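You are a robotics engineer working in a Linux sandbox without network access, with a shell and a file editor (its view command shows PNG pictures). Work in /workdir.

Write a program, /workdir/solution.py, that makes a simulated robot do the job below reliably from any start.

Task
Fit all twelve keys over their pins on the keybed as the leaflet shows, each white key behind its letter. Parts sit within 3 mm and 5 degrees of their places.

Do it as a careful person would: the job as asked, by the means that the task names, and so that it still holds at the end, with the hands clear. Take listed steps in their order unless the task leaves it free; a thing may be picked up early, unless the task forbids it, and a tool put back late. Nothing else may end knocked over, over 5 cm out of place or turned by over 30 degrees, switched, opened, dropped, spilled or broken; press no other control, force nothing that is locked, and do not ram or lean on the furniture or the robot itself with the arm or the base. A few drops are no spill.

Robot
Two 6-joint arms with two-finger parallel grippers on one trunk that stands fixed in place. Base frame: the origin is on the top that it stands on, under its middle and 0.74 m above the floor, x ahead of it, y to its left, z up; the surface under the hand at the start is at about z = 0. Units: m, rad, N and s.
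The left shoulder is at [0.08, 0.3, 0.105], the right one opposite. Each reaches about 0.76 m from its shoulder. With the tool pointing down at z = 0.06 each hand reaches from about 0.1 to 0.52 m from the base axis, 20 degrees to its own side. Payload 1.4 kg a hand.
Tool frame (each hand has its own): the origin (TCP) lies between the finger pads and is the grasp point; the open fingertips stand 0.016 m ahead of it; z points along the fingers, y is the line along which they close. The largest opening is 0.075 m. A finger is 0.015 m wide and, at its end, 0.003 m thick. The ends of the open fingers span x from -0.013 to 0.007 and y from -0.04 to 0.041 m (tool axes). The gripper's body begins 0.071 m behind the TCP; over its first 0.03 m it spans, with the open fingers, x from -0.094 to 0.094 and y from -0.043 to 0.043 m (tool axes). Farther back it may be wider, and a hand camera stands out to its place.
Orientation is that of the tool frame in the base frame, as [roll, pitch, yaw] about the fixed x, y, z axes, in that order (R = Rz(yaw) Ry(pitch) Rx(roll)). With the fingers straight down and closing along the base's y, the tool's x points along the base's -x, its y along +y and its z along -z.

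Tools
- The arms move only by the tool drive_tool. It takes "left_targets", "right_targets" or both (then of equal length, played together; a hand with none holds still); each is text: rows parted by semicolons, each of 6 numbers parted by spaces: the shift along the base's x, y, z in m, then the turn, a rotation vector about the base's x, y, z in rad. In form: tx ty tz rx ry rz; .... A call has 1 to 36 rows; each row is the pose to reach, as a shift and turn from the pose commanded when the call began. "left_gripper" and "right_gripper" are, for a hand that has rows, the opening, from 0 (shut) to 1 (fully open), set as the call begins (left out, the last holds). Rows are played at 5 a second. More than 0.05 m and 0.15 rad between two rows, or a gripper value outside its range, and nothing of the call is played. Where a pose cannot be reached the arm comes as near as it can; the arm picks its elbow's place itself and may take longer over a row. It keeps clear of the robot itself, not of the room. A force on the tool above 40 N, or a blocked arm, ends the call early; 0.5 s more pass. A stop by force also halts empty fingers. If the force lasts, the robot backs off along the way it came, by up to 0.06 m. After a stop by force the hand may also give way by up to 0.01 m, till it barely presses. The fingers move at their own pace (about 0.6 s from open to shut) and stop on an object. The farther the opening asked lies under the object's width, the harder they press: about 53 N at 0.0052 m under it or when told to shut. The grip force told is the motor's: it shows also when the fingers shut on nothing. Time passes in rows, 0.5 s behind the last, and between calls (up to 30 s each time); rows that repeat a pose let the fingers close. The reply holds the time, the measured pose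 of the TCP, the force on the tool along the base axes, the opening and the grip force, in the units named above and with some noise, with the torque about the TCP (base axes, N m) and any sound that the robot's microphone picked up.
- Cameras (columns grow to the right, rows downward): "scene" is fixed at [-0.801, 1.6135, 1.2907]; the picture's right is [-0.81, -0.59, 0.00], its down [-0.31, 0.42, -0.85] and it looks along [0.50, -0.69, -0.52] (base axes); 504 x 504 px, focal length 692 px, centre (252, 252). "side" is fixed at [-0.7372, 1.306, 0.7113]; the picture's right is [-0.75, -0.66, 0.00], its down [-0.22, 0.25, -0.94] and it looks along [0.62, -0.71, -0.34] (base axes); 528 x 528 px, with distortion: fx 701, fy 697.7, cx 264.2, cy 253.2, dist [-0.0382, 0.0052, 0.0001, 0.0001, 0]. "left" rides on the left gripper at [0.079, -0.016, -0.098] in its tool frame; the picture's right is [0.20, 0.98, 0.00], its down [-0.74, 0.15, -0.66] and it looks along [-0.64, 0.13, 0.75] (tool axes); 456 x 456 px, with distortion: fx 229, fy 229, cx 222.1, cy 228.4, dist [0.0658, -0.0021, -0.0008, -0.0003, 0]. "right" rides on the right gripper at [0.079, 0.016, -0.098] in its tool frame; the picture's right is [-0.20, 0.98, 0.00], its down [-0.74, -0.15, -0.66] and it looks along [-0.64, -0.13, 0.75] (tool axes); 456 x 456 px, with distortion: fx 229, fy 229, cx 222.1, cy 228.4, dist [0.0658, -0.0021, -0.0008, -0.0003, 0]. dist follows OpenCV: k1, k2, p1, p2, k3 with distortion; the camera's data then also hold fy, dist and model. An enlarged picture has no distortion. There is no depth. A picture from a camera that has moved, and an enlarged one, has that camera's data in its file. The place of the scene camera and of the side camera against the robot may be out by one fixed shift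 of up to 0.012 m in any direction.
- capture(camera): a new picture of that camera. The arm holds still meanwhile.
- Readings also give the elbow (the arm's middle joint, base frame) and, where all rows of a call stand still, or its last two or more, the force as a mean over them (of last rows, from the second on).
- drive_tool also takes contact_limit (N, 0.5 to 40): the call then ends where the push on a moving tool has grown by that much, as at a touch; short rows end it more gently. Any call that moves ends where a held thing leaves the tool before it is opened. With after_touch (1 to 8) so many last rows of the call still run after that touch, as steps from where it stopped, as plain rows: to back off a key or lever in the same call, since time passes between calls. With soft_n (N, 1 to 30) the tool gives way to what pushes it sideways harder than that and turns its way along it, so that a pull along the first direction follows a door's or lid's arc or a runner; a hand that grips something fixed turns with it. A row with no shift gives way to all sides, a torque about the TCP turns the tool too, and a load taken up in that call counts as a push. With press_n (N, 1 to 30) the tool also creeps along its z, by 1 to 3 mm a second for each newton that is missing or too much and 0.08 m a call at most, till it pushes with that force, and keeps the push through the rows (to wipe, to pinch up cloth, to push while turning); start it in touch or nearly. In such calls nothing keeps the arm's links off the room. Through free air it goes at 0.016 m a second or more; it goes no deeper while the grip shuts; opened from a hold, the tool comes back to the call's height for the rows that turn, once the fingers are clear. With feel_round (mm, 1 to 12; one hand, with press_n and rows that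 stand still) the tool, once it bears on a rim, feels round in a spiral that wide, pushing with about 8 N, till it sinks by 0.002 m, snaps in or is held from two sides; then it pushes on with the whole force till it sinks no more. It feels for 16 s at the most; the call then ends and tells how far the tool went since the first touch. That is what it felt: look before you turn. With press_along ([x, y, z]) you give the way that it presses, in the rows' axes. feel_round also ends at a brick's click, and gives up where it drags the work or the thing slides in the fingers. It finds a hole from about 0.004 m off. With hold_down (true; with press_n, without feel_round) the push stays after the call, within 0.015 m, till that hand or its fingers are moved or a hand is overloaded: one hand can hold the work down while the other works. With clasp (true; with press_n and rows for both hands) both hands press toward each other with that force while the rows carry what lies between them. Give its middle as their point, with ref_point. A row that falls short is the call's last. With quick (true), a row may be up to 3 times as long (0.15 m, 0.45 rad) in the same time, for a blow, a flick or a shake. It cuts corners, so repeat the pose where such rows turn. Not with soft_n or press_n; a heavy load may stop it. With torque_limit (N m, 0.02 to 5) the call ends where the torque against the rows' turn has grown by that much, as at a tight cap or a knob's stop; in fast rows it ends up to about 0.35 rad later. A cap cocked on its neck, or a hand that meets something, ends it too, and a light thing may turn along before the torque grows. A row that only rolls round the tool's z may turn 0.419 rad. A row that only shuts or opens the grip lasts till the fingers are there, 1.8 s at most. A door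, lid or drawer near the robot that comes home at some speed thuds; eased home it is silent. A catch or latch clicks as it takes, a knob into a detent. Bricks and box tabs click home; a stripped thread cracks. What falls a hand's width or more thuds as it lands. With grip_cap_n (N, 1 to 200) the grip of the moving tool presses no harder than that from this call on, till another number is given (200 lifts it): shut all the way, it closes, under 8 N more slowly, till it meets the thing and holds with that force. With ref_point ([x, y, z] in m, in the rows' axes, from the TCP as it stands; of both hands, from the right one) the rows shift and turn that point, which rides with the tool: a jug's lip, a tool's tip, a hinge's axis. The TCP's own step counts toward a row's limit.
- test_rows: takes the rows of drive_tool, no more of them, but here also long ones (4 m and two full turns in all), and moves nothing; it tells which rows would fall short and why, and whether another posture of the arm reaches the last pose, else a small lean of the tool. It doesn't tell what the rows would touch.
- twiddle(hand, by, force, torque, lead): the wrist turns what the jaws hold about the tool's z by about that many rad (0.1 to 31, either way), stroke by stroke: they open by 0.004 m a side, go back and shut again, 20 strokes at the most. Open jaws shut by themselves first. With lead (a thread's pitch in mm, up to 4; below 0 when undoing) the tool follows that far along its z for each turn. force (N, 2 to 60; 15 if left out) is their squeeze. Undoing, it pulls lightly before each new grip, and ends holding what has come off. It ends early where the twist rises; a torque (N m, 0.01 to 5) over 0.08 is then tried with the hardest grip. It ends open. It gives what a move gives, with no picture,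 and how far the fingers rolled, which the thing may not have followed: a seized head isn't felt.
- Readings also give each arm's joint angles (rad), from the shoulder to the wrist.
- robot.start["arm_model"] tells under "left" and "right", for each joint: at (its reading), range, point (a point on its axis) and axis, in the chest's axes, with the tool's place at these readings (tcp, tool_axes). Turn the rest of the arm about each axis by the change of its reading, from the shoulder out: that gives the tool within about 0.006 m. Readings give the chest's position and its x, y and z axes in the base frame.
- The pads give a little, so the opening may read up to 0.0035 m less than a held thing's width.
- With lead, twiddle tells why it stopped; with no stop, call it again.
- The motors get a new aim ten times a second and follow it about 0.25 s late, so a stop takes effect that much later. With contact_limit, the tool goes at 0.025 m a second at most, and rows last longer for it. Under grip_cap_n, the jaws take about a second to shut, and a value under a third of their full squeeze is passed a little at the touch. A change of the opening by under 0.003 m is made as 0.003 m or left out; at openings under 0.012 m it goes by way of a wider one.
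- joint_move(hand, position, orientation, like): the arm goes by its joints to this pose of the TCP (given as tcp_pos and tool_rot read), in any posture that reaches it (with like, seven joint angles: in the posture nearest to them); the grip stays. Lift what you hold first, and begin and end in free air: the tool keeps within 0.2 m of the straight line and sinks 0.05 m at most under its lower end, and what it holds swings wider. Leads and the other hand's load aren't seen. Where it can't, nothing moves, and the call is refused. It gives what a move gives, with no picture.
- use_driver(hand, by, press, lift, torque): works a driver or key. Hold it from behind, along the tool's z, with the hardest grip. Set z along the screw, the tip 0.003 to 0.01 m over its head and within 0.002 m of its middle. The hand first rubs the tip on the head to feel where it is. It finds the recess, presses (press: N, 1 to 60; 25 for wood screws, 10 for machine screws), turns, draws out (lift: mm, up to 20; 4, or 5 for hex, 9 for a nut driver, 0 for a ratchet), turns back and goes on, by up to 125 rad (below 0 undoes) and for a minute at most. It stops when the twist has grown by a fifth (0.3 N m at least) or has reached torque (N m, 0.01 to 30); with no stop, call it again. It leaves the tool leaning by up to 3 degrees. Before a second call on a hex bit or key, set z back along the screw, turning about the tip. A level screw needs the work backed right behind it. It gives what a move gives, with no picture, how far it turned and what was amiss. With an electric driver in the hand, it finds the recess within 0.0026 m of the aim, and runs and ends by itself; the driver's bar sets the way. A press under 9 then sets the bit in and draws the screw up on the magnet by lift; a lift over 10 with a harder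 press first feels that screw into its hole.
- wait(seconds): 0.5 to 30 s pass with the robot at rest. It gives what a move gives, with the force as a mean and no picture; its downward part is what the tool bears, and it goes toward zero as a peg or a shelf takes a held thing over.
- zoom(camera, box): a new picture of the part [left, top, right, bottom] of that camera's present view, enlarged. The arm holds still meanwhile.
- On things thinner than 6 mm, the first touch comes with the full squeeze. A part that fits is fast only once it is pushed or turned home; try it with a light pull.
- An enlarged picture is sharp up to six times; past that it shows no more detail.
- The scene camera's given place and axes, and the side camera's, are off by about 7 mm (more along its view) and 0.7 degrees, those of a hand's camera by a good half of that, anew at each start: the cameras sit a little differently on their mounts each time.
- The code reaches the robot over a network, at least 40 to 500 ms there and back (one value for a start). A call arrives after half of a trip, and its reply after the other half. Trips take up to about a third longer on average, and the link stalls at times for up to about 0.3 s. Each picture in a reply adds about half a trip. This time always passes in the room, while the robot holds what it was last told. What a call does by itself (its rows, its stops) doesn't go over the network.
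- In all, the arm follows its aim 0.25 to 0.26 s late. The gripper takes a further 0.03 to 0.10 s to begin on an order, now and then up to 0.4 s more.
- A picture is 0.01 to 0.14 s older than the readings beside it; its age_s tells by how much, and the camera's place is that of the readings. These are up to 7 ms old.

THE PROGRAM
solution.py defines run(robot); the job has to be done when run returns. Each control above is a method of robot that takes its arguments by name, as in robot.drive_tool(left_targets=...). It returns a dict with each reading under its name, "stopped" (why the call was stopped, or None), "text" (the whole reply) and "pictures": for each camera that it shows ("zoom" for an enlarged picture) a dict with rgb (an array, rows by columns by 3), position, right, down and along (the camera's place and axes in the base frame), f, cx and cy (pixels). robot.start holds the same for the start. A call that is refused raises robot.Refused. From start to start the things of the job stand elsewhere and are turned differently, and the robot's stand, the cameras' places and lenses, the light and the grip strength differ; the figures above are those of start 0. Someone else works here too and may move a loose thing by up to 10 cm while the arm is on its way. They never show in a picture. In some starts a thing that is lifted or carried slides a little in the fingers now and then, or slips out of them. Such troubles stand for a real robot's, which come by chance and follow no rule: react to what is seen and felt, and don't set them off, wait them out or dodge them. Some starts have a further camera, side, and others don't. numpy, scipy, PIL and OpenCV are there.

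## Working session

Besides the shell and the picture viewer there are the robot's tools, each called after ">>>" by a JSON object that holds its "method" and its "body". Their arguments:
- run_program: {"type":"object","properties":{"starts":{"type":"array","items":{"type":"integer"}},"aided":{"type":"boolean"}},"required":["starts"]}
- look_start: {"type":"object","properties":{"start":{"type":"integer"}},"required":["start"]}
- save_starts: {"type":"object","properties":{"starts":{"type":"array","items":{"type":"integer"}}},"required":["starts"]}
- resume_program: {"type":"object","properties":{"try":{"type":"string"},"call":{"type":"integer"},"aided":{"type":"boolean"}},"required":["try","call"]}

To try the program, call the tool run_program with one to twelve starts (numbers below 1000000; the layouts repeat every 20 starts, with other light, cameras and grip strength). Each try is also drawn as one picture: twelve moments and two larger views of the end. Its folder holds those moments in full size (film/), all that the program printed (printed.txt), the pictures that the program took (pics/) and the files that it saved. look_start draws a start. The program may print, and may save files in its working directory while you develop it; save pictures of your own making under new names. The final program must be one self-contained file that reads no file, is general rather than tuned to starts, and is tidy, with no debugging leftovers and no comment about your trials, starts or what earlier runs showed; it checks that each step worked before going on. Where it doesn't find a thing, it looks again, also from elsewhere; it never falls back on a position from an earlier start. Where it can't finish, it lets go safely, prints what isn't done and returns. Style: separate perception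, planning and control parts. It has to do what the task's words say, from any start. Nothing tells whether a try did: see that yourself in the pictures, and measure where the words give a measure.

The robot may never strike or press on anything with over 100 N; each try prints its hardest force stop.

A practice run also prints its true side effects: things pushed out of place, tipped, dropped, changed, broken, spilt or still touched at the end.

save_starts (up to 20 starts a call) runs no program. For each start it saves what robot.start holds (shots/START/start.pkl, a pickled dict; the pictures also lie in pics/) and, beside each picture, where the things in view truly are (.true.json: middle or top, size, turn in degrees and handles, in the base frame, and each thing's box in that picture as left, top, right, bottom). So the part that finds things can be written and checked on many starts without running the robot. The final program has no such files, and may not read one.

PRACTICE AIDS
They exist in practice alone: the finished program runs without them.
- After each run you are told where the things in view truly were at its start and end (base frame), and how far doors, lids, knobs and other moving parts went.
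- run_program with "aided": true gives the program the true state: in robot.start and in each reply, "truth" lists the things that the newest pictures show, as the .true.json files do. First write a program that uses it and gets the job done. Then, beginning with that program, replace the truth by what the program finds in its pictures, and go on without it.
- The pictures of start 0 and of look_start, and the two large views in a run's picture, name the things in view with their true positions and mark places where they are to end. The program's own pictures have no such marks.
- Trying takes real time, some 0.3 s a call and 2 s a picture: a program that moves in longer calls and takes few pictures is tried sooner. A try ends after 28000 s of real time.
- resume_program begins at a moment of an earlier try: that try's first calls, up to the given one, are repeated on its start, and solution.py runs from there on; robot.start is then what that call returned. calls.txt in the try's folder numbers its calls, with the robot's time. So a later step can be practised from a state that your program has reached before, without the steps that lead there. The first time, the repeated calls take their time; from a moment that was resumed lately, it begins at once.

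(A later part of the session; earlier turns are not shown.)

```bash
cd /workdir; cat src/d_control.py src/e_job.py
```

```text
# ======================================================================================================================
# Control
# ======================================================================================================================

TOUCH = 28.0
EMPTY_GRIP = 6.0
HOVER = 23.0
AIMS = (-0.6, -1.4, -0.6, 0.6, -1.4)  # how far behind its place a key is aimed at each try at its pins


class Arm:
    """An arm with its gripper and its camera. Poses of the tool are its true ones, as far as they are known."""

    def __init__(self, robot, side, scene):
        self.robot, self.side, self.scene, self.load = robot, side, scene, None
        self.chain = Chain(robot.start, side)
        self.read(robot.start)
        self.command = self.reading
        shot = robot.start["pictures"][side]
        self.nominal_mount = inverse(self.reading) @ self.camera_reading(shot)
        self.gain = Picture(shot).gain
        self.mount, self.mount_fit = find_mount(Picture(shot), self.opening, self.nominal_mount)
        self.calibration = Calibration(self.chain, self.mount)

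    @staticmethod
    def camera_reading(shot):
        return pose(np.array(shot["position"]) * 1000, nearest_rotation([shot["right"], shot["down"], shot["along"]]))

    @property
    def angles(self):
        return self.chain.solve(self.reading)

    @property
    def tool(self):
        return self.calibration.tool(self.angles)

    @property
    def carried(self):
        """The held key's kind and its pose in the tool's frame."""
        return self.load and (self.load.kind, self.mount @ self.load.pose)

    def tool_for(self, frame):
        """The pose of the tool that puts the held key at this one."""
        return frame @ inverse(self.carried[1])

    def order(self, control, **options):
        try:
            return control(**options)
        except self.robot.Refused as refusal:
            raise Setback(f"a call was refused ({refusal})") from refusal

    def read(self, reply):
        turn = Rotation.from_euler("xyz", reply[f"{self.side}_tool_rot"]).as_matrix()
        self.reading = pose(np.array(reply[f"{self.side}_tcp_pos"]) * 1000, turn)
        self.opening = reply[f"{self.side}_opening"] * 1000

    def capture(self):
        shot = self.order(self.robot.capture, camera=self.side)["pictures"][self.side]
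        self.reading = self.camera_reading(shot) @ inverse(self.nominal_mount)
        picture = Picture(shot, self.gain)
        self.gain = picture.gain
        return picture

    def look(self, focus=(), templates=()):
        picture = self.capture()
        picture.hide_gripper(self.mount, self.opening)
        return self.scene.update(picture, self.calibration, self.angles, self.load, focus, templates)

    def look_at_fingers(self):
        """Try for a better estimate of the camera's place on the tool."""
        mount, fit = find_mount(self.capture(), self.opening, self.nominal_mount)
        if fit > self.mount_fit:
            self.mount, self.mount_fit, self.calibration = mount, fit, Calibration(self.chain, mount)

    def play(self, readings, opening=None, **options):
        """Drive through poses given as the arm reads them, and return whether it got to the end unhindered."""
        rows = [difference(reading, self.command) / (1000, 1000, 1000, 1, 1, 1) for reading in readings]
        options[f"{self.side}_targets"] = "; ".join(" ".join(f"{value:.5f}" for value in row) for row in rows)
        if opening is not None:
            options[f"{self.side}_gripper"] = opening / FULL_OPENING
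        reply = self.order(self.robot.drive_tool, **options)
        self.read(reply)
        through = not reply["stopped"] and not any("out of reach" in name for name in reply)
        self.command = between(readings[-1], self.reading, 0.4) if through else self.reading
        if self.load and (self.opening < EMPTY_GRIP or "left the" in str(reply["stopped"])):
            self.scene.lose(self.unload())
            raise Setback("the key has slipped from the fingers")
        return through

    def follow(self, path, stride=30.0, opening=None, **options):
        """Move the tool through these poses, by at most the stride in a row."""
        readings = [self.command]
        for tool in path:
            start, goal = readings[-1], self.chain.forward(self.calibration.nearest_angles(tool))[0]
            step = difference(goal, start)
            count = 1 + int(max(np.linalg.norm(step[:3]) / stride, np.linalg.norm(step[3:]) / 0.13))
            readings += [between(start, goal, (row + 1) / count) for row in range(count)]
        readings = readings[1:] + readings[-1:]
        parts = [readings[first:first + 36] for first in range(0, len(readings) - 1, 35)]
        return all(self.play(part, opening, **options) for part in parts)

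    def rise(self, height):
        """Go straight up. An arm that has been pressing on something needs several calls to come free."""
        goal = raised(self.tool, height)
        for _ in range(6):
            self.follow([goal], 8.0)
            if self.tool[2, 3] > goal[2, 3] - 6:
                break

    def lower(self, goal, stride=4.0):
        """Move gently to a pose nearby, and stop at a touch."""
        return self.follow([goal], stride, contact_limit=TOUCH)

    def withdraw(self):
        """Take the empty hand back the way its fingers point, till it is clear."""
        self.follow([backed_off(self.scene, self.tool)], 8.0)

    def travel(self, goal, opening=None):
        """Go up clear of everything, and over to the goal or as near above it as is clear."""
        lift = lift_needed(self.scene, self.tool, self.carried)
        if lift > 3:
            self.rise(lift)
        path = route(self.scene, self.calibration, self.tool, goal, self.carried)[1:]
        if not self.follow(path, opening=None if self.load else opening):
            raise Setback(f"the {self.side} arm didn't get through")

    def park(self):
        """Go to a place in front of the arm's own shoulder, out of the other arm's way."""
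        place = pose(self.chain.points[0] * (1, 1.1, 0) + (250, 0, 125)) @ POINTING_DOWN
        if np.linalg.norm(self.tool[:3, 3] - place[:3, 3]) > 40:
            self.travel(place)

    def set_fingers(self, opening):
        self.play([self.command] * 4, opening)

    def unload(self):
        """Count the held key as loose from now on, at the place where the fingers have it."""
        key = self.load
        key.pose, key.slack, key.held, self.load = self.tool @ self.carried[1], ON_BOARD, False, None
        return key

    def release(self, play):
        key = self.unload()
        self.set_fingers(self.opening + play)
        return key

    def reach_round(self, key, grasp):
        """Bring the open fingers round a key by sight. At least one picture must show it clearly."""
        certainty = 0.85 if key.slack is ON_BOARD and not key.face else 0.65
        self.travel(backed_off(self.scene, key.pose @ grasp.tool), grasp.width + grasp.play)
        certain = False
        for attempt in range(7):
            before, seen = key.centre, self.look([key])
            certain |= seen.confirms(key, certainty)
            goal = key.pose @ grasp.tool
            miss = np.abs(to_twist(inverse(goal) @ self.tool))
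            arrived = (miss[:3] < (2.5, min(2.5, grasp.play / 5), 1.2 + 0.3 * attempt)).all()
            if key not in self.scene.keys or np.linalg.norm(key.centre - before) > 15:
                raise Setback("the key isn't where it was")
            if not seen.confirms(key, certainty - 0.25) or (arrived and not certain):
                self.scene.lose(key)
                raise Setback("the key doesn't look as expected")
            if miss[0] > 6 or miss[1] > grasp.play / 4 or np.linalg.norm(miss[3:]) > 3 * DEG:
                self.follow([backed_off(self.scene, self.tool), backed_off(self.scene, goal)], 8.0)
            elif arrived:
                return
            elif not self.lower(goal, 5.0):
                raise Setback("the fingers met something beside the key")
        raise Setback("the hand doesn't settle at the key")

    def grip(self, key, grasp):
        in_tool = grasp.squared(inverse(self.tool) @ key.pose)
        self.set_fingers(0)
        if not -4.5 < self.opening - grasp.width < 2.5:
            self.set_fingers(grasp.width + grasp.play)
            self.withdraw()
            self.scene.lose(key)
            raise Setback("the fingers didn't shut on the key")
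        key.pose, key.slack, key.held, self.load = inverse(self.mount) @ in_tool, IN_FINGERS, True, key

    def pick(self, key, grasp):
        self.reach_round(key, grasp)
        self.grip(key, grasp)
        self.rise(lift_needed(self.scene, self.tool, self.carried))
        self.sight_load()

    def watch_load(self):
        """Look at the held key in the open, where enough of it is seen to tell whether it has slid."""
        key, seen = self.load, self.look([self.load])
        if seen.confirms(key):
            if key.slack is IN_FINGERS or np.abs(hole_errors(key.kind, seen.poses[key], key.pose)).max() > 0.6:
                key.pose, key.slack = seen.poses[key], GRIPPED
        return seen

    def sight_load(self, in_the_open=True, landmark=None):
        """The held key's pose by a new picture, which must also show the landmark if one is given."""
        seen = self.watch_load() if in_the_open else self.look()
        if seen.denies(self.load) or (in_the_open and not seen.confirms(self.load)):
            raise Setback("the key isn't in the fingers as it was")
        if landmark and not seen.confirms(landmark):
            raise Setback("the keybed doesn't look as expected")
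        return seen.camera @ self.load.pose

    def lay_down(self, place):
        self.travel(self.tool_for(place))
        self.watch_load()
        if room_at(self.scene, self.load, [place])[0] < STOPOVER_ROOM / 2:
            raise Setback("the place for the key isn't free")
        self.lower(self.tool_for(raised(place, -1.5)))
        key = self.release(16)
        key.pose = key.flat_pose
        self.withdraw()
        if not self.look([key]).confirms(key, 0.8):
            self.scene.lose(key)

    def put_away(self):
        self.load.slack = IN_FINGERS
        self.lay_down(place_to_put_down(self.scene, self.calibration, self.load, self.carried[1]))

    def align(self, place, height, frame):
        """Bring the held key by sight from where it was last seen to this height over a place; tell where it gets."""
        goal = raised(place, height)
        for turn in range(5):
            errors = hole_errors(self.load.kind, frame, goal)
            near = (np.abs(errors) < np.array([1.1, 0.8, 2.2]) + 0.1 * turn).all()
            if near or (turn > 1 and errors[:, 2].max() < -3):
                break
            tool = self.tool_for(goal)
            self.follow([raised(tool, 4)] * int(errors[:, 2].mean() > -3) + [tool], 3.0, contact_limit=TOUCH)
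            frame = self.sight_load(height >= HOVER, self.scene.keybed)
        return frame

    def insert(self, seat):
        """Lower the held key till both pins are in it, and let it go."""
        place, keybed = self.scene.place_of(seat), self.scene.keybed
        self.travel(self.tool_for(place))
        for shift in AIMS:
            aim = place @ pose((shift, sidestep(self.scene, seat), 0))
            frame = self.align(aim, HOVER, self.sight_load(True, keybed))
            if height_over(seat.kind, frame, place) > HOVER + 7:
                raise Setback("something is in the way of the key")
            frame = self.align(aim, PIN_LENGTH + 3, frame)
            if height_over(seat.kind, frame, place) < PIN_LENGTH + 7:
                seated = self.tool_for(aim)
                clear = max(0.0, -release_room(self.scene, seated, self.opening + RELEASE_PLAY))
                self.lower(raised(seated, clear - 2), 2.5)
                frame = self.sight_load(False, keybed)
            if height_over(seat.kind, frame, place) < PIN_LENGTH - 1.2:
                self.scene.fit(self.release(RELEASE_PLAY), seat)
                return self.rise(lift_needed(self.scene, self.tool))
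            self.rise(HOVER + 8 - height_over(seat.kind, frame, place))
            self.load.slack = IN_FINGERS
        raise Setback("the key doesn't go over its pins")

    def press(self, key):
        """Push a key down its pins with the shut fingertips."""
        tool = key.pose @ Grasp(key.kind, 0, STATIONS[key.kind][0], 3, PITCHES[0]).tool
        self.travel(tool, 0)
        self.look()
        self.lower(tool, 2.5)
        self.rise(lift_needed(self.scene, self.tool))

    def hand_over(self, goal, taker, grasp):
        """Hold the key at the goal for the other arm to take it."""
        self.travel(self.tool_for(goal))
        offered = Body(self.load.kind, self.sight_load(), OFFERED, face=grasp.face)
        self.scene.keys.append(offered)
        try:
            taker.reach_round(offered, grasp)
            taker.grip(offered, grasp)
        except Setback:
            taker.withdraw()
            self.scene.drop(offered)
            raise
        self.scene.drop(self.release(20))
        self.follow([self.tool @ pose((0, 0, -45))], 8.0)
        self.park()
        taker.sight_load()


# ======================================================================================================================
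# The job
# ======================================================================================================================

SIDES = {"left": 1, "right": -1}


def persist(step):
    """Take a step, and begin it again after a setback, twice at most."""
    for _ in range(2):
        with suppress(Setback):
            return step()
    return step()


class Job:
    def __init__(self, robot):
        self.scene = Scene()
        self.arms = {side: Arm(robot, side, self.scene) for side in SIDES}
        self.stuck = []
        self.swings = cycle((0.0, 0.9, -0.9))  # each search of the whole board looks from another side

    def call(self, side):
        """The arm of this side, with the other one out of its way."""
        for arm in self.arms.values():
            if arm.side != side:
                arm.park()
        return self.arms[side]

    def nearest_side(self, spot):
        return min(self.arms, key=lambda side: np.linalg.norm(self.arms[side].chain.points[0, :2] - spot[:2]))

    def beside_keybed(self, x, y):
        return apply(self.scene.keybed.pose, (x, y, 0))[:2]

    def go_and_see(self, side, spot, swing=0.0, aside=0.0):
        """Take an arm to where its camera looks at a spot. A swing above 0 turns it toward its own side."""
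        arm = self.call(side)
        arm.travel(viewpoint(arm.calibration, np.array(spot, float), SIDES[side] * swing, aside), opening=0)
        return arm

    def check_mounts(self):
        """Where the fingers' outline isn't clear in the first picture, see them against other backgrounds."""
        for (side, arm), spot in product(self.arms.items(), ((260, 200), (320, 100), (400, 300))):
            if arm.mount_fit < 0.45:
                self.call(side).travel(viewpoint(arm.calibration, np.array(spot) * (1, SIDES[side])))
                arm.look_at_fingers()

    def anchor(self, side):
        """Calibrate an arm by finding the keybed and seeing it from several places."""
        sign, calibration = SIDES[side], self.arms[side].calibration
        spots = [self.beside_keybed(-50, 0)] if self.scene.keybed else []
        spots += product((320, 260, 400), sign * np.array([70, 0, 150, -70]))
        for first_swing, spot in product((0.3, -0.3), spots):
            self.go_and_see(side, spot, first_swing).look()
            for x, y, swing in ((-40, 50, -0.2), (-90, 90, 0.4), (-100, 170, 0.0)):
                if calibration.anchored:
                    self.go_and_see(side, self.beside_keybed(x, sign * y), swing).look()
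            if calibration.anchored:
                return
        raise RuntimeError(f"the {side} camera doesn't find the keybed")

    def survey(self):
        """Have each hand look over the keys on its side of the keybed, and from elsewhere while some are missing."""
        for swing, (side, sign), x in product((0.0, 0.6), SIDES.items(), (-150, -70, 10, 90)):
            if not swing or len(self.scene.keys) < len(SEATS):
                if not self.arms[side].calibration.anchored:
                    self.anchor(side)
                self.go_and_see(side, self.beside_keybed(x, sign * 240), swing).look(templates=STANDING)

    def search(self, kind, views):
        """Take these (spot, swing, aside) views till one more key of this kind is found, however it lies."""
        missing = self.scene.missing(kind)
        for view in views:
            if not missing or self.scene.missing(kind) < missing:
                break
            others = [fallen(other)[:4] for other in KEY_SHAPES if other != kind and self.scene.missing(other)]
            self.go_and_see(self.nearest_side(view[0]), *view).look(templates=sum(others, STANDING + fallen(kind)))

    def check_seat(self, seat):
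        """If most views show a key on the pins of a seat that was free, it has fallen there and counts as fitted."""
        key = Body(seat.kind, self.scene.place_of(seat), ON_PINS, seat)
        self.scene.keys.append(key)
        try:
            views = list(self.views_of([key], key.centre))
        finally:
            self.scene.drop(key)
        if sum(seen.confirms(key) and is_over_pins(key.kind, seen.poses[key], key.pose) for seen in views) > 2:
            self.scene.keys.append(key)
            self.verify(key)

    def recover(self, kind, spot):
        """Look for a key that was last seen at a spot: first all round it, then on the free seats there."""
        missing, spots = self.scene.missing(kind), spot[:2] + np.array([(0, 0), (-60, 0), (60, 0)])
        self.search(kind, product(spots, (0.0, 0.8, -0.8), (60, -60)))
        gaps = {seat: np.linalg.norm((apply(self.scene.place_of(seat), KEY_SHAPES[kind].centre) - spot)[:2])
                for seat in self.unfilled(SEATS) if seat.kind == kind}
        for seat in sorted(gaps, key=gaps.get):
            if gaps[seat] < 30 and 0 < missing == self.scene.missing(kind):
                self.check_seat(seat)

    def get_ready(self):
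        """Put right what a setback has left: a doubted calibration, a key still in a hand, a key lost from sight."""
        for side, arm in self.arms.items():
            if not arm.calibration.anchored:
                self.anchor(side)
            if arm.load:
                self.call(side).put_away()
        while self.scene.last_seen:
            self.recover(*self.scene.last_seen.popitem())

    def find(self, seat):
        """The nearest loose key that belongs on this seat and isn't known to be stuck."""
        if not self.scene.loose(seat.kind):
            places, swing = product((240, -240, 130, -130, 350, -350, 0), (-10, -110, 90, -200)), next(self.swings)
            self.search(seat.kind, [(self.beside_keybed(x, y), swing) for y, x in places])
        keys = [key for key in self.scene.loose(seat.kind) if key not in self.stuck]
        return min(keys, key=lambda key: np.linalg.norm(key.centre - self.scene.place_of(seat)[:3, 3]), default=None)

    def advance(self, key, seat):
        """Bring a key one transfer nearer to its seat."""
        if is_over_pins(key.kind, key.pose, self.scene.place_of(seat)):
            self.scene.fit(key, seat)
            return self.verify(key)
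        calibrations = {side: arm.calibration for side, arm in self.arms.items()}
        transfer = Planner(self.scene, calibrations, key, seat).next_transfer()
        arm = self.call(transfer.side)
        arm.pick(key, transfer.grasp)
        if transfer.taker:
            arm.hand_over(transfer.goal, self.arms[transfer.taker.side], transfer.taker.grasp)
        elif transfer.is_stopover:
            arm.lay_down(transfer.goal)
        else:
            arm.insert(seat)
            if not is_home(arm.look([key]), key):
                self.verify(key)

    def views_of(self, keys, spot):
        """Matches of keys on the keybed, as one hand after the other sees them from aside."""
        for swing, side in product((-0.5, 0.1), SIDES):
            yield self.go_and_see(side, spot, swing).look(keys)

    def verify(self, key, may_press=True):
        """Look closely at a key that may not be home. Press it if it is just high; count it as loose if it is off."""
        views = []
        for seen in self.views_of([key], key.centre):
            if is_home(seen, key):
                return
            if seen.shows(key):
                views.append(seen)
        if not views:
            raise Setback("the key can't be seen")
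        seen = max(views, key=lambda seen: seen.support[key])
        if may_press and seen.confirms(key) and is_over_pins(key.kind, seen.poses[key], key.pose):
            self.call(self.nearest_side(key.centre)).press(key)
            return self.verify(key, False)
        key.pose, key.slack, key.seat = seen.poses[key], ASKEW, None
        if not seen.confirms(key, 0.8):
            self.scene.lose(key)
        raise Setback("the key doesn't sit on its pins")

    def fill(self, seat):
        for _ in range(12):
            try:
                self.get_ready()
                key = None if self.scene.occupant(seat) else self.find(seat)
                if not key:
                    return
                self.advance(key, seat)
            except Setback as setback:
                print(f"Key {seat.name}: {setback}.")
                if isinstance(setback, Stuck):
                    self.stuck.append(key)

    def inspect(self):
        """Look over all keys on the keybed once more, and closely at those that seem to be off."""
        self.get_ready()
        keys = [key for key in self.scene.keys if key.seat]
        views = list(islice(self.views_of(keys, self.scene.keybed.centre), 2))
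        for key in keys:
            verdicts = [is_home(seen, key) for seen in views if seen.shows(key)]
            if not verdicts or not all(verdicts):
                with suppress(Setback):
                    self.verify(key)

    def unfilled(self, seats):
        return [seat for seat in seats if not self.scene.occupant(seat)]

    def work(self):
        """The white keys come first. Keys that give trouble are found afresh and tried again after the others."""
        persist(self.check_mounts)
        persist(self.survey)
        for seats in [[seat for seat in SEATS if seat.kind != BLACK]] * 2 + [SEATS] * 2:
            if self.unfilled(seats):
                while self.stuck:
                    self.scene.lose(self.stuck.pop())
                for seat in self.unfilled(seats):
                    self.fill(seat)
                persist(self.inspect)

    def finish(self):
        """Empty the hands, take them away and tell what is left to do."""
        for side, arm in self.arms.items():
            for _ in range(3):
                with suppress(Setback):
                    if arm.load:
                        self.call(side).put_away()
                    arm.park()
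        missing = ", ".join(seat.name for seat in self.unfilled(SEATS))
        print(f"Not done: the keys {missing} aren't fitted." if missing else "All twelve keys are fitted.")


def run(robot):
    job = Job(robot)
    try:
        job.work()
    except Exception as error:
        print(f"Stopping early: {error}.")
    job.finish()
```

```bash
cd /workdir; cat src/c_plan.py; cat src/a_base.py
```

```text
# ======================================================================================================================
# Planning
# ======================================================================================================================

LOOSE_HEIGHT = KEY_SHAPES[BLACK].size[2]
HEADROOM = 10.0
JOINT_RESERVE = 0.08
STOPOVER_ROOM = 24.0
RELEASE_PLAY = 8.0
PITCHES = (8, 14, 2, 20, 26, 32)


class Setback(Exception):
    """A step didn't work out."""


class Stuck(Setback):
    """A key lies so that no hand can bring it to its seat."""


@dataclass(frozen=True)
class Grasp:
    """A way to hold a key that has this face toward the hand.

    The fingertips reach over it by the bite at a station along it, and lean away from the camera by the pitch in
    degrees. The camera is over the key's front, unless reversed. Before they shut, the fingers have this much play.
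    """
    kind: str
    face: int
    station: float
    bite: float
    pitch: float = 0.0
    reverse: bool = False
    play: float = 20.0

    @cached_property
    def section(self):
        """The bounds of the key's blocks at the station, with the face turned up."""
        blocks = KEY_SHAPES[self.kind].corners.reshape(-1, 8, 3)
        blocks = blocks[(blocks[:, :, 0].min(1) < self.station) & (self.station < blocks[:, :, 0].max(1))]
        corners = apply(rolled(self.face), blocks.reshape(-1, 3))
        return np.array([corners.min(0), corners.max(0)])

    @property
    def width(self):
        return np.ptp(self.section[:, 1])

    @cached_property
    def tool(self):
        """The tool's pose in the key's frame."""
        spot = (self.station, self.section[:, 1].mean(), self.section[1, 2] - self.bite)
        return (rolled(-self.face) @ pose(spot, (0, 0, np.pi * self.reverse)) @ pose(turn=(0, -self.pitch * DEG, 0))
                @ POINTING_DOWN @ pose((-FINGER[2, 0], 0, -FINGERTIP)))

    def squared(self, in_tool):
        """Where a key that stood between the fingers at this pose is once they have shut on it."""
        frame = in_tool @ rolled(-self.face)
        along, across = unit(frame[:3, 0] * (1, 0, 1)), np.array([0, np.sign(frame[1, 1]), 0])
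        origin = frame[:3, 3] * (1, 0, 1) - across * self.section[:, 1].mean()
        return pose(origin, np.c_[along, across, np.cross(along, across)]) @ rolled(self.face)


def hand_points(least, most):
    """Points on the leading side of the hand, in the tool's frame, as it opens from one width to another."""
    fingers = [(x, side * y, FINGERTIP - back - (x < -5)) for back, side in product((0, 10, 22), (1, -1))
               for x in np.linspace(FINGER[2, 0], FINGER[4, 0] - back, 3)
               for y in np.linspace(least / 2 + 0.5, most / 2 + 4 + 0.18 * back, 5)]
    return np.vstack([fingers, PALM])


def release_room(scene, tool, opening):
    """How far an open hand at this pose is above the things that lie round the place of its key."""
    return room(scene.resting(), apply(tool, hand_points(opening, opening))).min()


def with_room(scene, key, grasp):
    """The grasp with as much play as the things round the key leave the fingers; None if there is too little."""
    tool, bodies = key.pose @ grasp.tool, [key] + [body for body in scene.resting() if not is_buried(body, [key])]
    for play in (20, 14, 9, 6.5):
        if room(bodies, apply(tool, hand_points(grasp.width + 1, grasp.width + play)), tool[:3, 2]).min() > 1.5:
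            return replace(grasp, play=play)
    return None


def lift_needed(scene, tool, carried=None):
    """How far a tool must be raised for the hand, and a key (kind, pose in the tool) in it, to clear all nearby."""
    points = hand_points(30, 30)[::2]
    if carried:
        kind, in_tool = carried
        points = np.vstack([points, apply(in_tool, KEY_SHAPES[kind].edge[::12])])
    points = apply(tool, points)
    floor = np.full(len(points), LOOSE_HEIGHT)
    for body in scene.resting():
        corners = apply(flat(0, 0, -heading(body.pose)) @ body.pose, body.shape.corners)
        local = apply(flat(0, 0, -heading(body.pose)), points)
        near = ((local > corners.min(0) - 25) & (local < corners.max(0) + 25))[:, :2].all(1)
        floor[near] = np.maximum(floor[near], corners[:, 2].max())
    return max(0.0, (floor + HEADROOM - points[:, 2]).max())


def backed_off(scene, tool):
    """The tool's pose, drawn back along the fingers till they clear all nearby."""
    return tool @ pose((0, 0, lift_needed(scene, tool) / tool[2, 2]))


def route(scene, calibration, start, goal, carried):
    """Tool poses along a straight line, turning as the joints would, and raised where something is in the way."""
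    ends = [calibration.nearest_angles(end) for end in (start, goal)]
    turn = np.abs((ends[1] - ends[0])[[0, 5]]).sum() / 2 + np.linalg.norm(difference(goal, start)[3:]) / 2
    count = 1 + int(max(np.linalg.norm(goal[:3, 3] - start[:3, 3]) / 20, turn / 0.08))
    path = [pose(between(start, goal, share)[:3, 3], calibration.tool(ends[0] + share * (ends[1] - ends[0]))[:3, :3])
            for share in np.linspace(0, 1, count + 1)]
    lifts = [lift_needed(scene, tool, carried) for tool in path]
    return [raised(tool, max(lifts[max(0, index - 1):index + 2])) for index, tool in enumerate(path)]


def ease(calibration, tool):
    """The least distance of the joints from their ends at this pose of the tool."""
    return calibration.chain.margin(calibration.angles(tool))


def carrying_ease(scene, calibration, kind, frame, in_tool):
    """The same for holding a key at this pose, and above it."""
    tool = frame @ inverse(in_tool)
    below = ease(calibration, tool)
    if below < 0:
        return below
    return min(below, ease(calibration, raised(tool, lift_needed(scene, tool, (kind, in_tool)))))


def viewpoint(calibration, spot, swing=0.0, aside=0.0):
    """A pose within the arm's reach from which its camera looks down on a spot, turned by the swing.

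    A spot that lies aside is seen past the fingers, with more of what lies beyond it.
    """
    outward = spot[:2] - calibration.chain.points[0, :2]
    yaw = np.clip(np.arctan2(outward[1], outward[0]) + swing, -1.7, 1.7)
    view = flat(-0.4 * abs(aside), aside, 0, 110)
    for short, pitch in product(sorted(range(-100, 400, 20), key=lambda short: (short < 0, abs(short))), (6, 14, 22)):
        tool = flat(*spot[:2] - short * unit(outward), yaw) @ view @ pose(turn=(0, -pitch * DEG, 0)) @ POINTING_DOWN
        if ease(calibration, tool) > JOINT_RESERVE:
            return tool
    raise Setback("a place can't be looked at")


def room_at(scene, key, frames):
    """For each of these poses, how far a key's middle line would be from anything else on the board."""
    spines = np.array([apply(frame, key.shape.spine(16)) for frame in frames])
    return scene.ground.clearance(scene.resting(key), spines).min(1)


def stopovers(scene, key):
    """Poses in which a key can lie on the bare board round the keybed, the roomiest and straightest first."""
    rest = key.shape.rest(key.face)
    places = np.array(list(product(range(-170, 91, 10), range(-280, 281, 10), np.arange(-90, 91, 15) * DEG)))
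    frames = [scene.keybed.pose @ flat(*place) @ rest for place in places]
    rooms = room_at(scene, key, frames)
    merits = np.minimum(rooms, STOPOVER_ROOM + 10) - np.abs(places[:, 2]) - np.abs(places[:, 1]) / 100
    return [frames[index] for index in np.argsort(-merits) if rooms[index] > STOPOVER_ROOM]


def place_to_put_down(scene, calibration, key, in_tool):
    """A stopover that an arm can reach with the key that it holds."""
    for frame in stopovers(scene, key):
        if carrying_ease(scene, calibration, key.kind, frame, in_tool) > JOINT_RESERVE:
            return frame
    raise Setback("there is no free place to put the key down")


def sidestep(scene, seat):
    """How far to aim beside a white key's place, to keep off the neighbour that is already there."""
    whites = [key.seat for key in scene.keys if key.seat and BLACK not in (key.kind, seat.kind)]
    gaps = [seat.pose[1, 3] - other.pose[1, 3] for other in whites]
    return 0.4 * sum(np.sign(gap) for gap in gaps if abs(gap) < 25)


@dataclass
class Transfer:
    """One hand takes a key and brings it to its seat, to a stopover, or to where the other hand takes it over."""
    side: str
    grasp: Grasp
    goal: np.ndarray
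    is_stopover: bool = False
    taker: "Transfer" = None


class Planner:
    """Finds the next transfer of a key on its way to a seat."""

    def __init__(self, scene, calibrations, key, seat):
        self.scene, self.calibrations, self.key, self.seat = scene, calibrations, key, seat

    def ease(self, transfer, frame):
        return carrying_ease(self.scene, self.calibrations[transfer.side], self.key.kind, frame,
                             inverse(transfer.grasp.tool))

    def insertions(self):
        """The key is gripped as deep as lets it go well down its pins before the fingers meet its neighbours."""
        kind, place = self.key.kind, self.scene.place_of(self.seat)
        others = Scene()
        others.keybed, others.keys = self.scene.keybed, [key for key in self.scene.keys if key.seat]
        for station in STATIONS[kind]:
            level = Grasp(kind, 0, station, 0)
            depth = release_room(others, place @ level.tool, level.width + RELEASE_PLAY)
            if depth > -1:
                return [Transfer(side, Grasp(kind, 0, station, np.clip(depth + 1.5, 5, 10), pitch), place)
                        for pitch, side in product(PITCHES[:4], self.calibrations)]
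        return []

    def handovers(self):
        """Each hand leans in from its own side, so that the second one gets the key by the next face toward its top."""
        kind, face, found = self.key.kind, self.key.face, []
        for (giver, taker), x, pitch in product(permutations(self.calibrations), (280, 340), PITCHES[:4]):
            turn = 1 if giver == "left" else -1
            if face != -turn % 4:
                goal = pose((x, 0, 90)) @ rolled(face - turn / 2) @ pose(-self.key.shape.centre)
                taking = Transfer(taker, Grasp(kind, (face - turn) % 4, STATIONS[kind][0], 9, 8), goal)
                if self.ease(taking, goal) > JOINT_RESERVE:
                    found.append(Transfer(giver, Grasp(kind, face, STATIONS[kind][-1], 8, pitch), goal, taker=taking))
        return found

    def begun(self, transfer, start):
        """The transfer with its grasp fitted to the key at this pose, and how easy that is; None if it can't be."""
        value = self.ease(transfer, start)
        grasp = value > JOINT_RESERVE and with_room(self.scene, replace(self.key, pose=start), transfer.grasp)
        return (replace(transfer, grasp=grasp), value) if grasp else None

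    def options(self, endings, start):
        """Those of the transfers that can begin at this pose, each with its ease there."""
        return [begun for transfer in endings if (begun := self.begun(transfer, start))]

    def detour(self, endings):
        """A transfer to a stopover from which one of the endings can begin.

        A key never comes to lie exactly where it should, so stopovers that are only just in reach come last.
        """
        places = stopovers(self.scene, self.key)
        places = places[:60] + places[60::len(places) // 200 + 1]
        onward = cache(lambda index: max((value for _, value in self.options(endings, places[index])), default=0))
        for needed, bite, station, reverse, pitch, side in product(
                (2.5, 1), (10, 7, 5), STATIONS[self.key.kind], (False, True), PITCHES, self.calibrations):
            grasp = Grasp(self.key.kind, self.key.face, station, bite, pitch, reverse)
            if begun := self.begun(Transfer(side, grasp, None, is_stopover=True), self.key.pose):
                for index, place in enumerate(places):
                    if onward(index) > needed * JOINT_RESERVE and self.begun(begun[0], place):
                        return replace(begun[0], goal=place)
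        raise Stuck("no hand can bring the key to its seat")

    def next_transfer(self):
        """The first transfer that is easy at both ends, else the easiest, else a detour."""
        endings = [transfer for transfer in (self.handovers() if self.key.face else self.insertions())
                   if self.ease(transfer, transfer.goal) > JOINT_RESERVE]
        merits = [(min(value, self.ease(transfer, transfer.goal), 2 * JOINT_RESERVE), transfer)
                  for transfer, value in self.options(endings, self.key.pose)]
        return max(merits, key=lambda entry: entry[0])[1] if merits else self.detour(endings)

"""Fit the twelve keys of a piano kit over the pins of its keybed.

The hand cameras find the keybed and the keys by matching box models to the edges in their pictures. Every
such match also corrects the arm's own idea of where it is. A key is taken from above, aligned over its pins by
sight, lowered, let go and looked at again. A key that the placing hand can't reach is first laid down for it by
the other hand.

Lengths are in mm and angles in rad. Poses are 4 x 4 matrices. The world frame has the base's axes and its z = 0
on top of the kit board. A twist is a shift followed by a rotation vector.
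"""
from contextlib import suppress
from dataclasses import dataclass, field, replace
from functools import cache, cached_property
from itertools import cycle, islice, permutations, product

import cv2
import numpy as np
from scipy.linalg import block_diag
from scipy.optimize import least_squares
from scipy.spatial.transform import Rotation

# ======================================================================================================================
# Geometry
# ======================================================================================================================

DEG = np.pi / 180


def pose(shift=(0, 0, 0), turn=(0, 0, 0)):
    """The pose with this origin and this rotation, given as a vector or a matrix."""
    turn = np.array(turn, float)
    result = np.eye(4)
    result[:3, :3] = turn if turn.ndim == 2 else cv2.Rodrigues(turn)[0]
    result[:3, 3] = shift
    return result


def nearest_rotation(axes):
    return Rotation.from_matrix(np.transpose(axes)).as_matrix()


def flat(x, y, yaw, z=0.0):
    return pose((x, y, z), (0, 0, yaw))


def inverse(frame):
    return pose(-frame[:3, :3].T @ frame[:3, 3], frame[:3, :3].T)


def apply(frame, points):
    return np.asarray(points, float) @ frame[:3, :3].T + frame[:3, 3]


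def from_twist(twist):
    return pose(twist[:3], twist[3:])


def to_twist(frame):
    return np.r_[frame[:3, 3], Rotation.from_matrix(frame[:3, :3]).as_rotvec()]


def difference(goal, start):
    """The shift and the turn from one pose to another, both along the outer frame's axes."""
    return to_twist(pose(goal[:3, 3] - start[:3, 3], goal[:3, :3] @ start[:3, :3].T))


def moved(frame, step):
    return pose(frame[:3, 3] + step[:3], from_twist(step)[:3, :3] @ frame[:3, :3])


def raised(frame, height):
    return pose((0, 0, height)) @ frame


def between(start, goal, share):
    return moved(start, share * difference(goal, start))


def rolled(face):
    """The turn about x that brings a key's top (0), left (1), bottom (2) or right (3) face up."""
    return pose(turn=(face * np.pi / 2, 0, 0))


def heading(frame):
    return np.arctan2(frame[1, 0], frame[0, 0])


def adjoint(frame):
    """The matrix that takes a twist in this frame's axes to the outer frame's."""
    turn = frame[:3, :3]
    return np.block([[turn, np.cross(frame[:3, 3], turn.T).T], [np.zeros((3, 3)), turn]])


def unit(vectors):
    return vectors / np.maximum(np.linalg.norm(vectors, axis=-1, keepdims=True), 1e-9)


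def spread(shift, degrees):
    """The covariance of a twist whose parts are uncertain by so many mm and degrees."""
    return np.diag(np.r_[np.ones(3) * shift, np.ones(3) * degrees * DEG] ** 2)


def grid(low, high, spacing):
    """The middles of the cells, about this wide, that fill a box."""
    counts = [max(1, round((b - a) / spacing)) for a, b in zip(low, high)]
    axes = [a + (b - a) * (np.arange(n) + 0.5) / n for a, b, n in zip(low, high, counts)]
    return np.stack(np.meshgrid(*axes, indexing="ij"), -1).reshape(-1, len(axes))


def enter_blocks(normals, offsets, origins, directions):
    """For each ray and each block of six faces, how far along the ray it enters; infinite where it misses."""
    normals = normals.transpose(1, 2, 0)
    rates = directions @ normals
    meets = (offsets.T[:, None] - origins @ normals) / np.where(rates == 0, 1e-9, rates)
    near, far = np.where(rates < 0, meets, -np.inf).max(0), np.where(rates < 0, np.inf, meets).min(0)
    return np.where((near < far) & (near > 0), near, np.inf)


class Chain:
    """An arm's kinematics as its readings tell them."""

    def __init__(self, start, side):
        model = start["arm_model"][side]
        self.used = [index for index, axis in enumerate(model["axis"]) if any(axis)]
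        chest = pose(np.array(start["chest position"]) * 1000, nearest_rotation(start["chest axes"]))
        self.rest = np.array(model["at"])[self.used]
        self.limits = np.array(model["range"])[self.used]
        self.axes = unit(np.array(model["axis"])[self.used] @ chest[:3, :3].T)
        self.points = apply(chest, np.array(model["point"])[self.used] * 1000)
        self.rest_tool = chest @ pose(np.array(model["tcp"]) * 1000, nearest_rotation(model["tool_axes"]))
        # The elbow is kept a little bent.
        upper_arm, forearm = unit(np.cross(np.diff(self.points[1:4], axis=0), self.axes[2]))
        self.limits[2, 0] = self.rest[2] - np.arccos(upper_arm @ forearm) + 0.2

    def forward(self, angles):
        """The tool's pose, and its shift and turn for a unit turn of each joint."""
        frame, axes, points = np.eye(4), [], []
        for axis, point, angle in zip(self.axes, self.points, angles - self.rest):
            axes.append(frame[:3, :3] @ axis)
            points.append(apply(frame, point))
            frame = frame @ pose(point, axis * angle) @ pose(-point)
        frame = frame @ self.rest_tool
        return frame, np.c_[np.cross(axes, frame[:3, 3] - np.array(points)), axes].T

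    def solve(self, goal):
        """The joint angles, in the arm's usual posture, that put the tool at the goal; None if it is too far."""
        angles = self.rest.copy()
        wanted, present = goal[:2, 3] - self.points[0, :2], self.rest_tool[:2, 3] - self.points[0, :2]
        angles[0] += self.axes[0, 2] * (np.arctan2(*wanted[::-1]) - np.arctan2(*present[::-1]))
        for _ in range(20):
            frame, slopes = self.forward(angles)
            step = np.linalg.lstsq(slopes, difference(goal, frame), rcond=None)[0]
            if np.abs(step).max() < 1e-5:
                return angles
            angles += step * min(1.0, 0.5 / np.abs(step).max())
        return None

    def margin(self, angles):
        """How far the joints are from their ends."""
        return -1.0 if angles is None else min((angles - self.limits[:, 0]).min(), (self.limits[:, 1] - angles).min())


# ======================================================================================================================
# The kit and the gripper
# ======================================================================================================================

BOARD, FELT, IVORY, SHADED_IVORY, WOOD, EBONY, UNSEEN, OTHER = range(8)
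COLOURS = np.array([(65., 98, 150), (105, 44, 56), (200, 228, 252), (135, 155, 176), (130, 126, 100), (24, 30, 42)])
BOARD_THICKNESS = 12.0


class Block:
    """A painted box with rounded edges. Its top may be set in from its front, its rear and its sides."""

    def __init__(self, x, y, z, paint, radius=0.0, taper=(0, 0, 0)):
        self.paint, self.radius = paint, radius
        self.corners = np.array(list(product(x, y, z)), float).reshape(2, 2, 2, 3)
        inset = list(product((taper[0], -taper[1]), (taper[2], -taper[2])))
        self.corners[:, :, 1, :2] += np.reshape(inset, (2, 2, 2))
        faces = np.array([self.corners.take(end, axis) for axis, end in product(range(3), range(2))])
        normals = unit(np.cross(faces[:, 0, 1] - faces[:, 0, 0], faces[:, 1, 0] - faces[:, 0, 0]))
        self.normals = normals * np.array([1, -1, -1, 1, 1, -1])[:, None]
        self.offsets = (self.normals * faces[:, 0, 0]).sum(1)

    def core(self):
        """Points that fill the block, off its faces; none if it is only a coat."""
        low, high = self.corners.min((0, 1, 2)) + 1.5, self.corners.max((0, 1, 2)) - 1.5
        return grid(low, high, 4.0) if (low < high).all() else np.empty((0, 3))

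    def edges(self):
        """Points along the edges, each with its edge's direction and the normals of the two faces that meet there."""
        for axis, ends in product(range(3), product(range(2), repeat=2)):
            start, end = np.moveaxis(self.corners, axis, 2)[ends]
            normals = self.normals[2 * np.delete(range(3), axis) + ends]
            length = np.linalg.norm(end - start)
            count = round(length / np.clip(length / 8, 2.0, 4.0))
            for index in range(count):
                yield start + (end - start) * (index + 0.5) / count, unit(end - start), normals


class Shape:
    def __init__(self, blocks):
        self.corners = np.concatenate([block.corners.reshape(8, 3) for block in blocks])
        self.bounds = self.corners.min(0), self.corners.max(0)
        self.size = self.bounds[1] - self.bounds[0]
        self.centre = np.mean(self.bounds, 0)
        self.hull = Block(*np.transpose(self.bounds), OTHER)
        self.normals, self.offsets, self.paint, self.radius = (
            np.array([getattr(block, name) for block in blocks]) for name in ("normals", "offsets", "paint", "radius"))
        self.core = np.concatenate([block.core() for block in blocks])
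        edges = [(*edge, index) for index, block in enumerate(blocks) for edge in block.edges()]
        self.edge, self.tangent, self.edge_normals, self.edge_block = map(np.array, zip(*edges))

    def rest(self, face=0, front=0.0, rear=0.0):
        """The pose in which it lies along x over the origin, with this face up and its ends so high above the board."""
        turns = [pose(turn=(0, pitch * DEG, 0)) @ rolled(face) @ pose(-self.centre) for pitch in np.linspace(-6, 6, 49)]
        lowest = min((raised(turn, -apply(turn, self.corners)[:, 2].min()) for turn in turns),
                     key=lambda frame: apply(frame, self.centre)[2])
        return pose((0, 0, (front + rear) / 2), (0, (front - rear) / self.size[0], 0)) @ lowest

    def spine(self, count):
        """Points along the shape's length, halfway up."""
        return np.linspace(self.centre * (0, 1, 1), self.centre * (2, 1, 1), count)

    def cast(self, origins, directions):
        """How far along each ray the shape is met, and at which block."""
        distance, block = np.full(len(directions), np.inf), np.zeros(len(directions), int)
        near = np.isfinite(enter_blocks(self.hull.normals[None], self.hull.offsets[None], origins, directions)[:, 0])
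        entries = enter_blocks(self.normals, self.offsets, origins[near], directions[near])
        distance[near], block[near] = entries.min(1), entries.argmin(1)
        return distance, block


# A key's frame: the origin is under the middle of its front end, x points to its rear and z up.
TAIL_OFFSETS = {"C": 5.05, "D": 0.0, "E": -5.05, "F": 5.05, "G": 1.7, "A": -1.7, "B": -5.05}
BLACK = "black"
LETTER_AREA = (4.0, -9.5), (28.0, 9.5)


def white_key(offset):
    head, tail = (-11.2, 11.2), (offset - 6.1, offset + 6.1)
    return Shape([Block((0.01, 46.7), head, (19.1, 19.6), IVORY), Block((46.7, 134.8), tail, (19.1, 19.6), IVORY),
                  Block((0, 0.9), head, (0, 19.59), SHADED_IVORY), Block((0.9, 46.7), head, (0, 19.1), WOOD),
                  Block((46.7, 134.8), tail, (0, 19.1), WOOD), Block((134.8, 165), tail, (0, 18), WOOD, 0.2)])


KEY_SHAPES = {letter: white_key(offset) for letter, offset in TAIL_OFFSETS.items()}
KEY_SHAPES[BLACK] = Shape([Block((0.05, 86), (-5.43, 5.43), (17.5, 31.65), EBONY, 0.6, taper=(5.9, 0, 0.13)),
                           Block((0, 115.9), (-5.6, 5.6), (0, 18.15), WOOD)])

# The keybed's frame: the origin is under its middle, x points away from the lettered slip and z up.
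KEYBED_SHAPE = Shape([Block((-101.1, 101.1), (-104, 104), (1, 15.8), EBONY, 1.4),
                      Block((-101.1, 101.1), (84.7, 103.9), (15.8, 35.4), FELT, 2.3),
                      Block((-101.1, 101.1), (-103.9, -84.7), (15.8, 35.4), FELT, 2.3),
                      Block((-101.1, -79.1), (-84.7, 84.7), (15.8, 26.5), FELT, 0.3),
                      Block((91.6, 101.8), (-84.7, 84.7), (15.8, 34), FELT, 2.3),
                      Block((-64, -46.2), (-84.7, 84.7), (15.8, 21.85), FELT, 0.4),
                      Block((-20.9, -3.1), (-84.7, 84.7), (15.8, 21.85), FELT, 0.4),
                      Block((64.6, 82.4), (-84.7, 84.7), (15.8, 21.85), FELT, 0.4)])
# Where along a key it can be gripped; the usual place comes first and the one farthest to the rear last.
STATIONS = {kind: (45, 25, 62, 104) if kind == BLACK else (66, 88, 110, 18, 140) for kind in KEY_SHAPES}
PIN_LENGTH = 10.7
HOLES = {kind: np.array([(21.6, 0, 0), (150, offset, 0)]) for kind, offset in TAIL_OFFSETS.items()}
HOLES[BLACK] = np.array([(15.6, 0, 0), (101, 0, 0)])


def hole_errors(kind, frame, place):
    """From a key's two holes to where they are when it lies at the place, in the place's axes."""
    return HOLES[kind] - apply(inverse(place) @ frame, HOLES[kind])


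def height_over(kind, frame, place):
    return -hole_errors(kind, frame, place)[:, 2].min()


def is_over_pins(kind, frame, place):
    """Whether both pins of a place are in the holes of a key at this pose."""
    return (np.abs(hole_errors(kind, frame, place)) < (2, 2, PIN_LENGTH - 2)).all()


@dataclass(eq=False)
class Seat:
    name: str
    kind: str
    pose: np.ndarray


# In the leaflet's order: the white keys from C to B, then the black ones.
SEATS = [Seat(letter, letter, pose((-76.5, (3 - place) * 23.5, 22))) for place, letter in enumerate("CDEFGAB")]
SEATS += [Seat(letter + " sharp", BLACK, pose((-27.5, side, 22)))
          for letter, side in zip("CDFGA", (61.2, 32.8, -8.4, -35.25, -62.1))]

# The outline of the finger on the tool's +y side when shut, from its knuckle round the tip to its far edge.
FINGER = np.array([(5.6, 22.9, -47.9), (5.55, 7.7, -11.6), (5.4, 2.8, 16.1), (5.6, 0.1, 16.1), (-5.85, -0.1, 15.0),
                   (-53.3, 1.75, -31.7)])
FINGERTIP = 16.0
PALM = np.array(list(product((-94, -47, 0, 47, 94), (-43, 0, 43), (-68,))))
FULL_OPENING = 75.0
POINTING_DOWN = pose(turn=np.diag([-1.0, 1.0, -1.0]))
```

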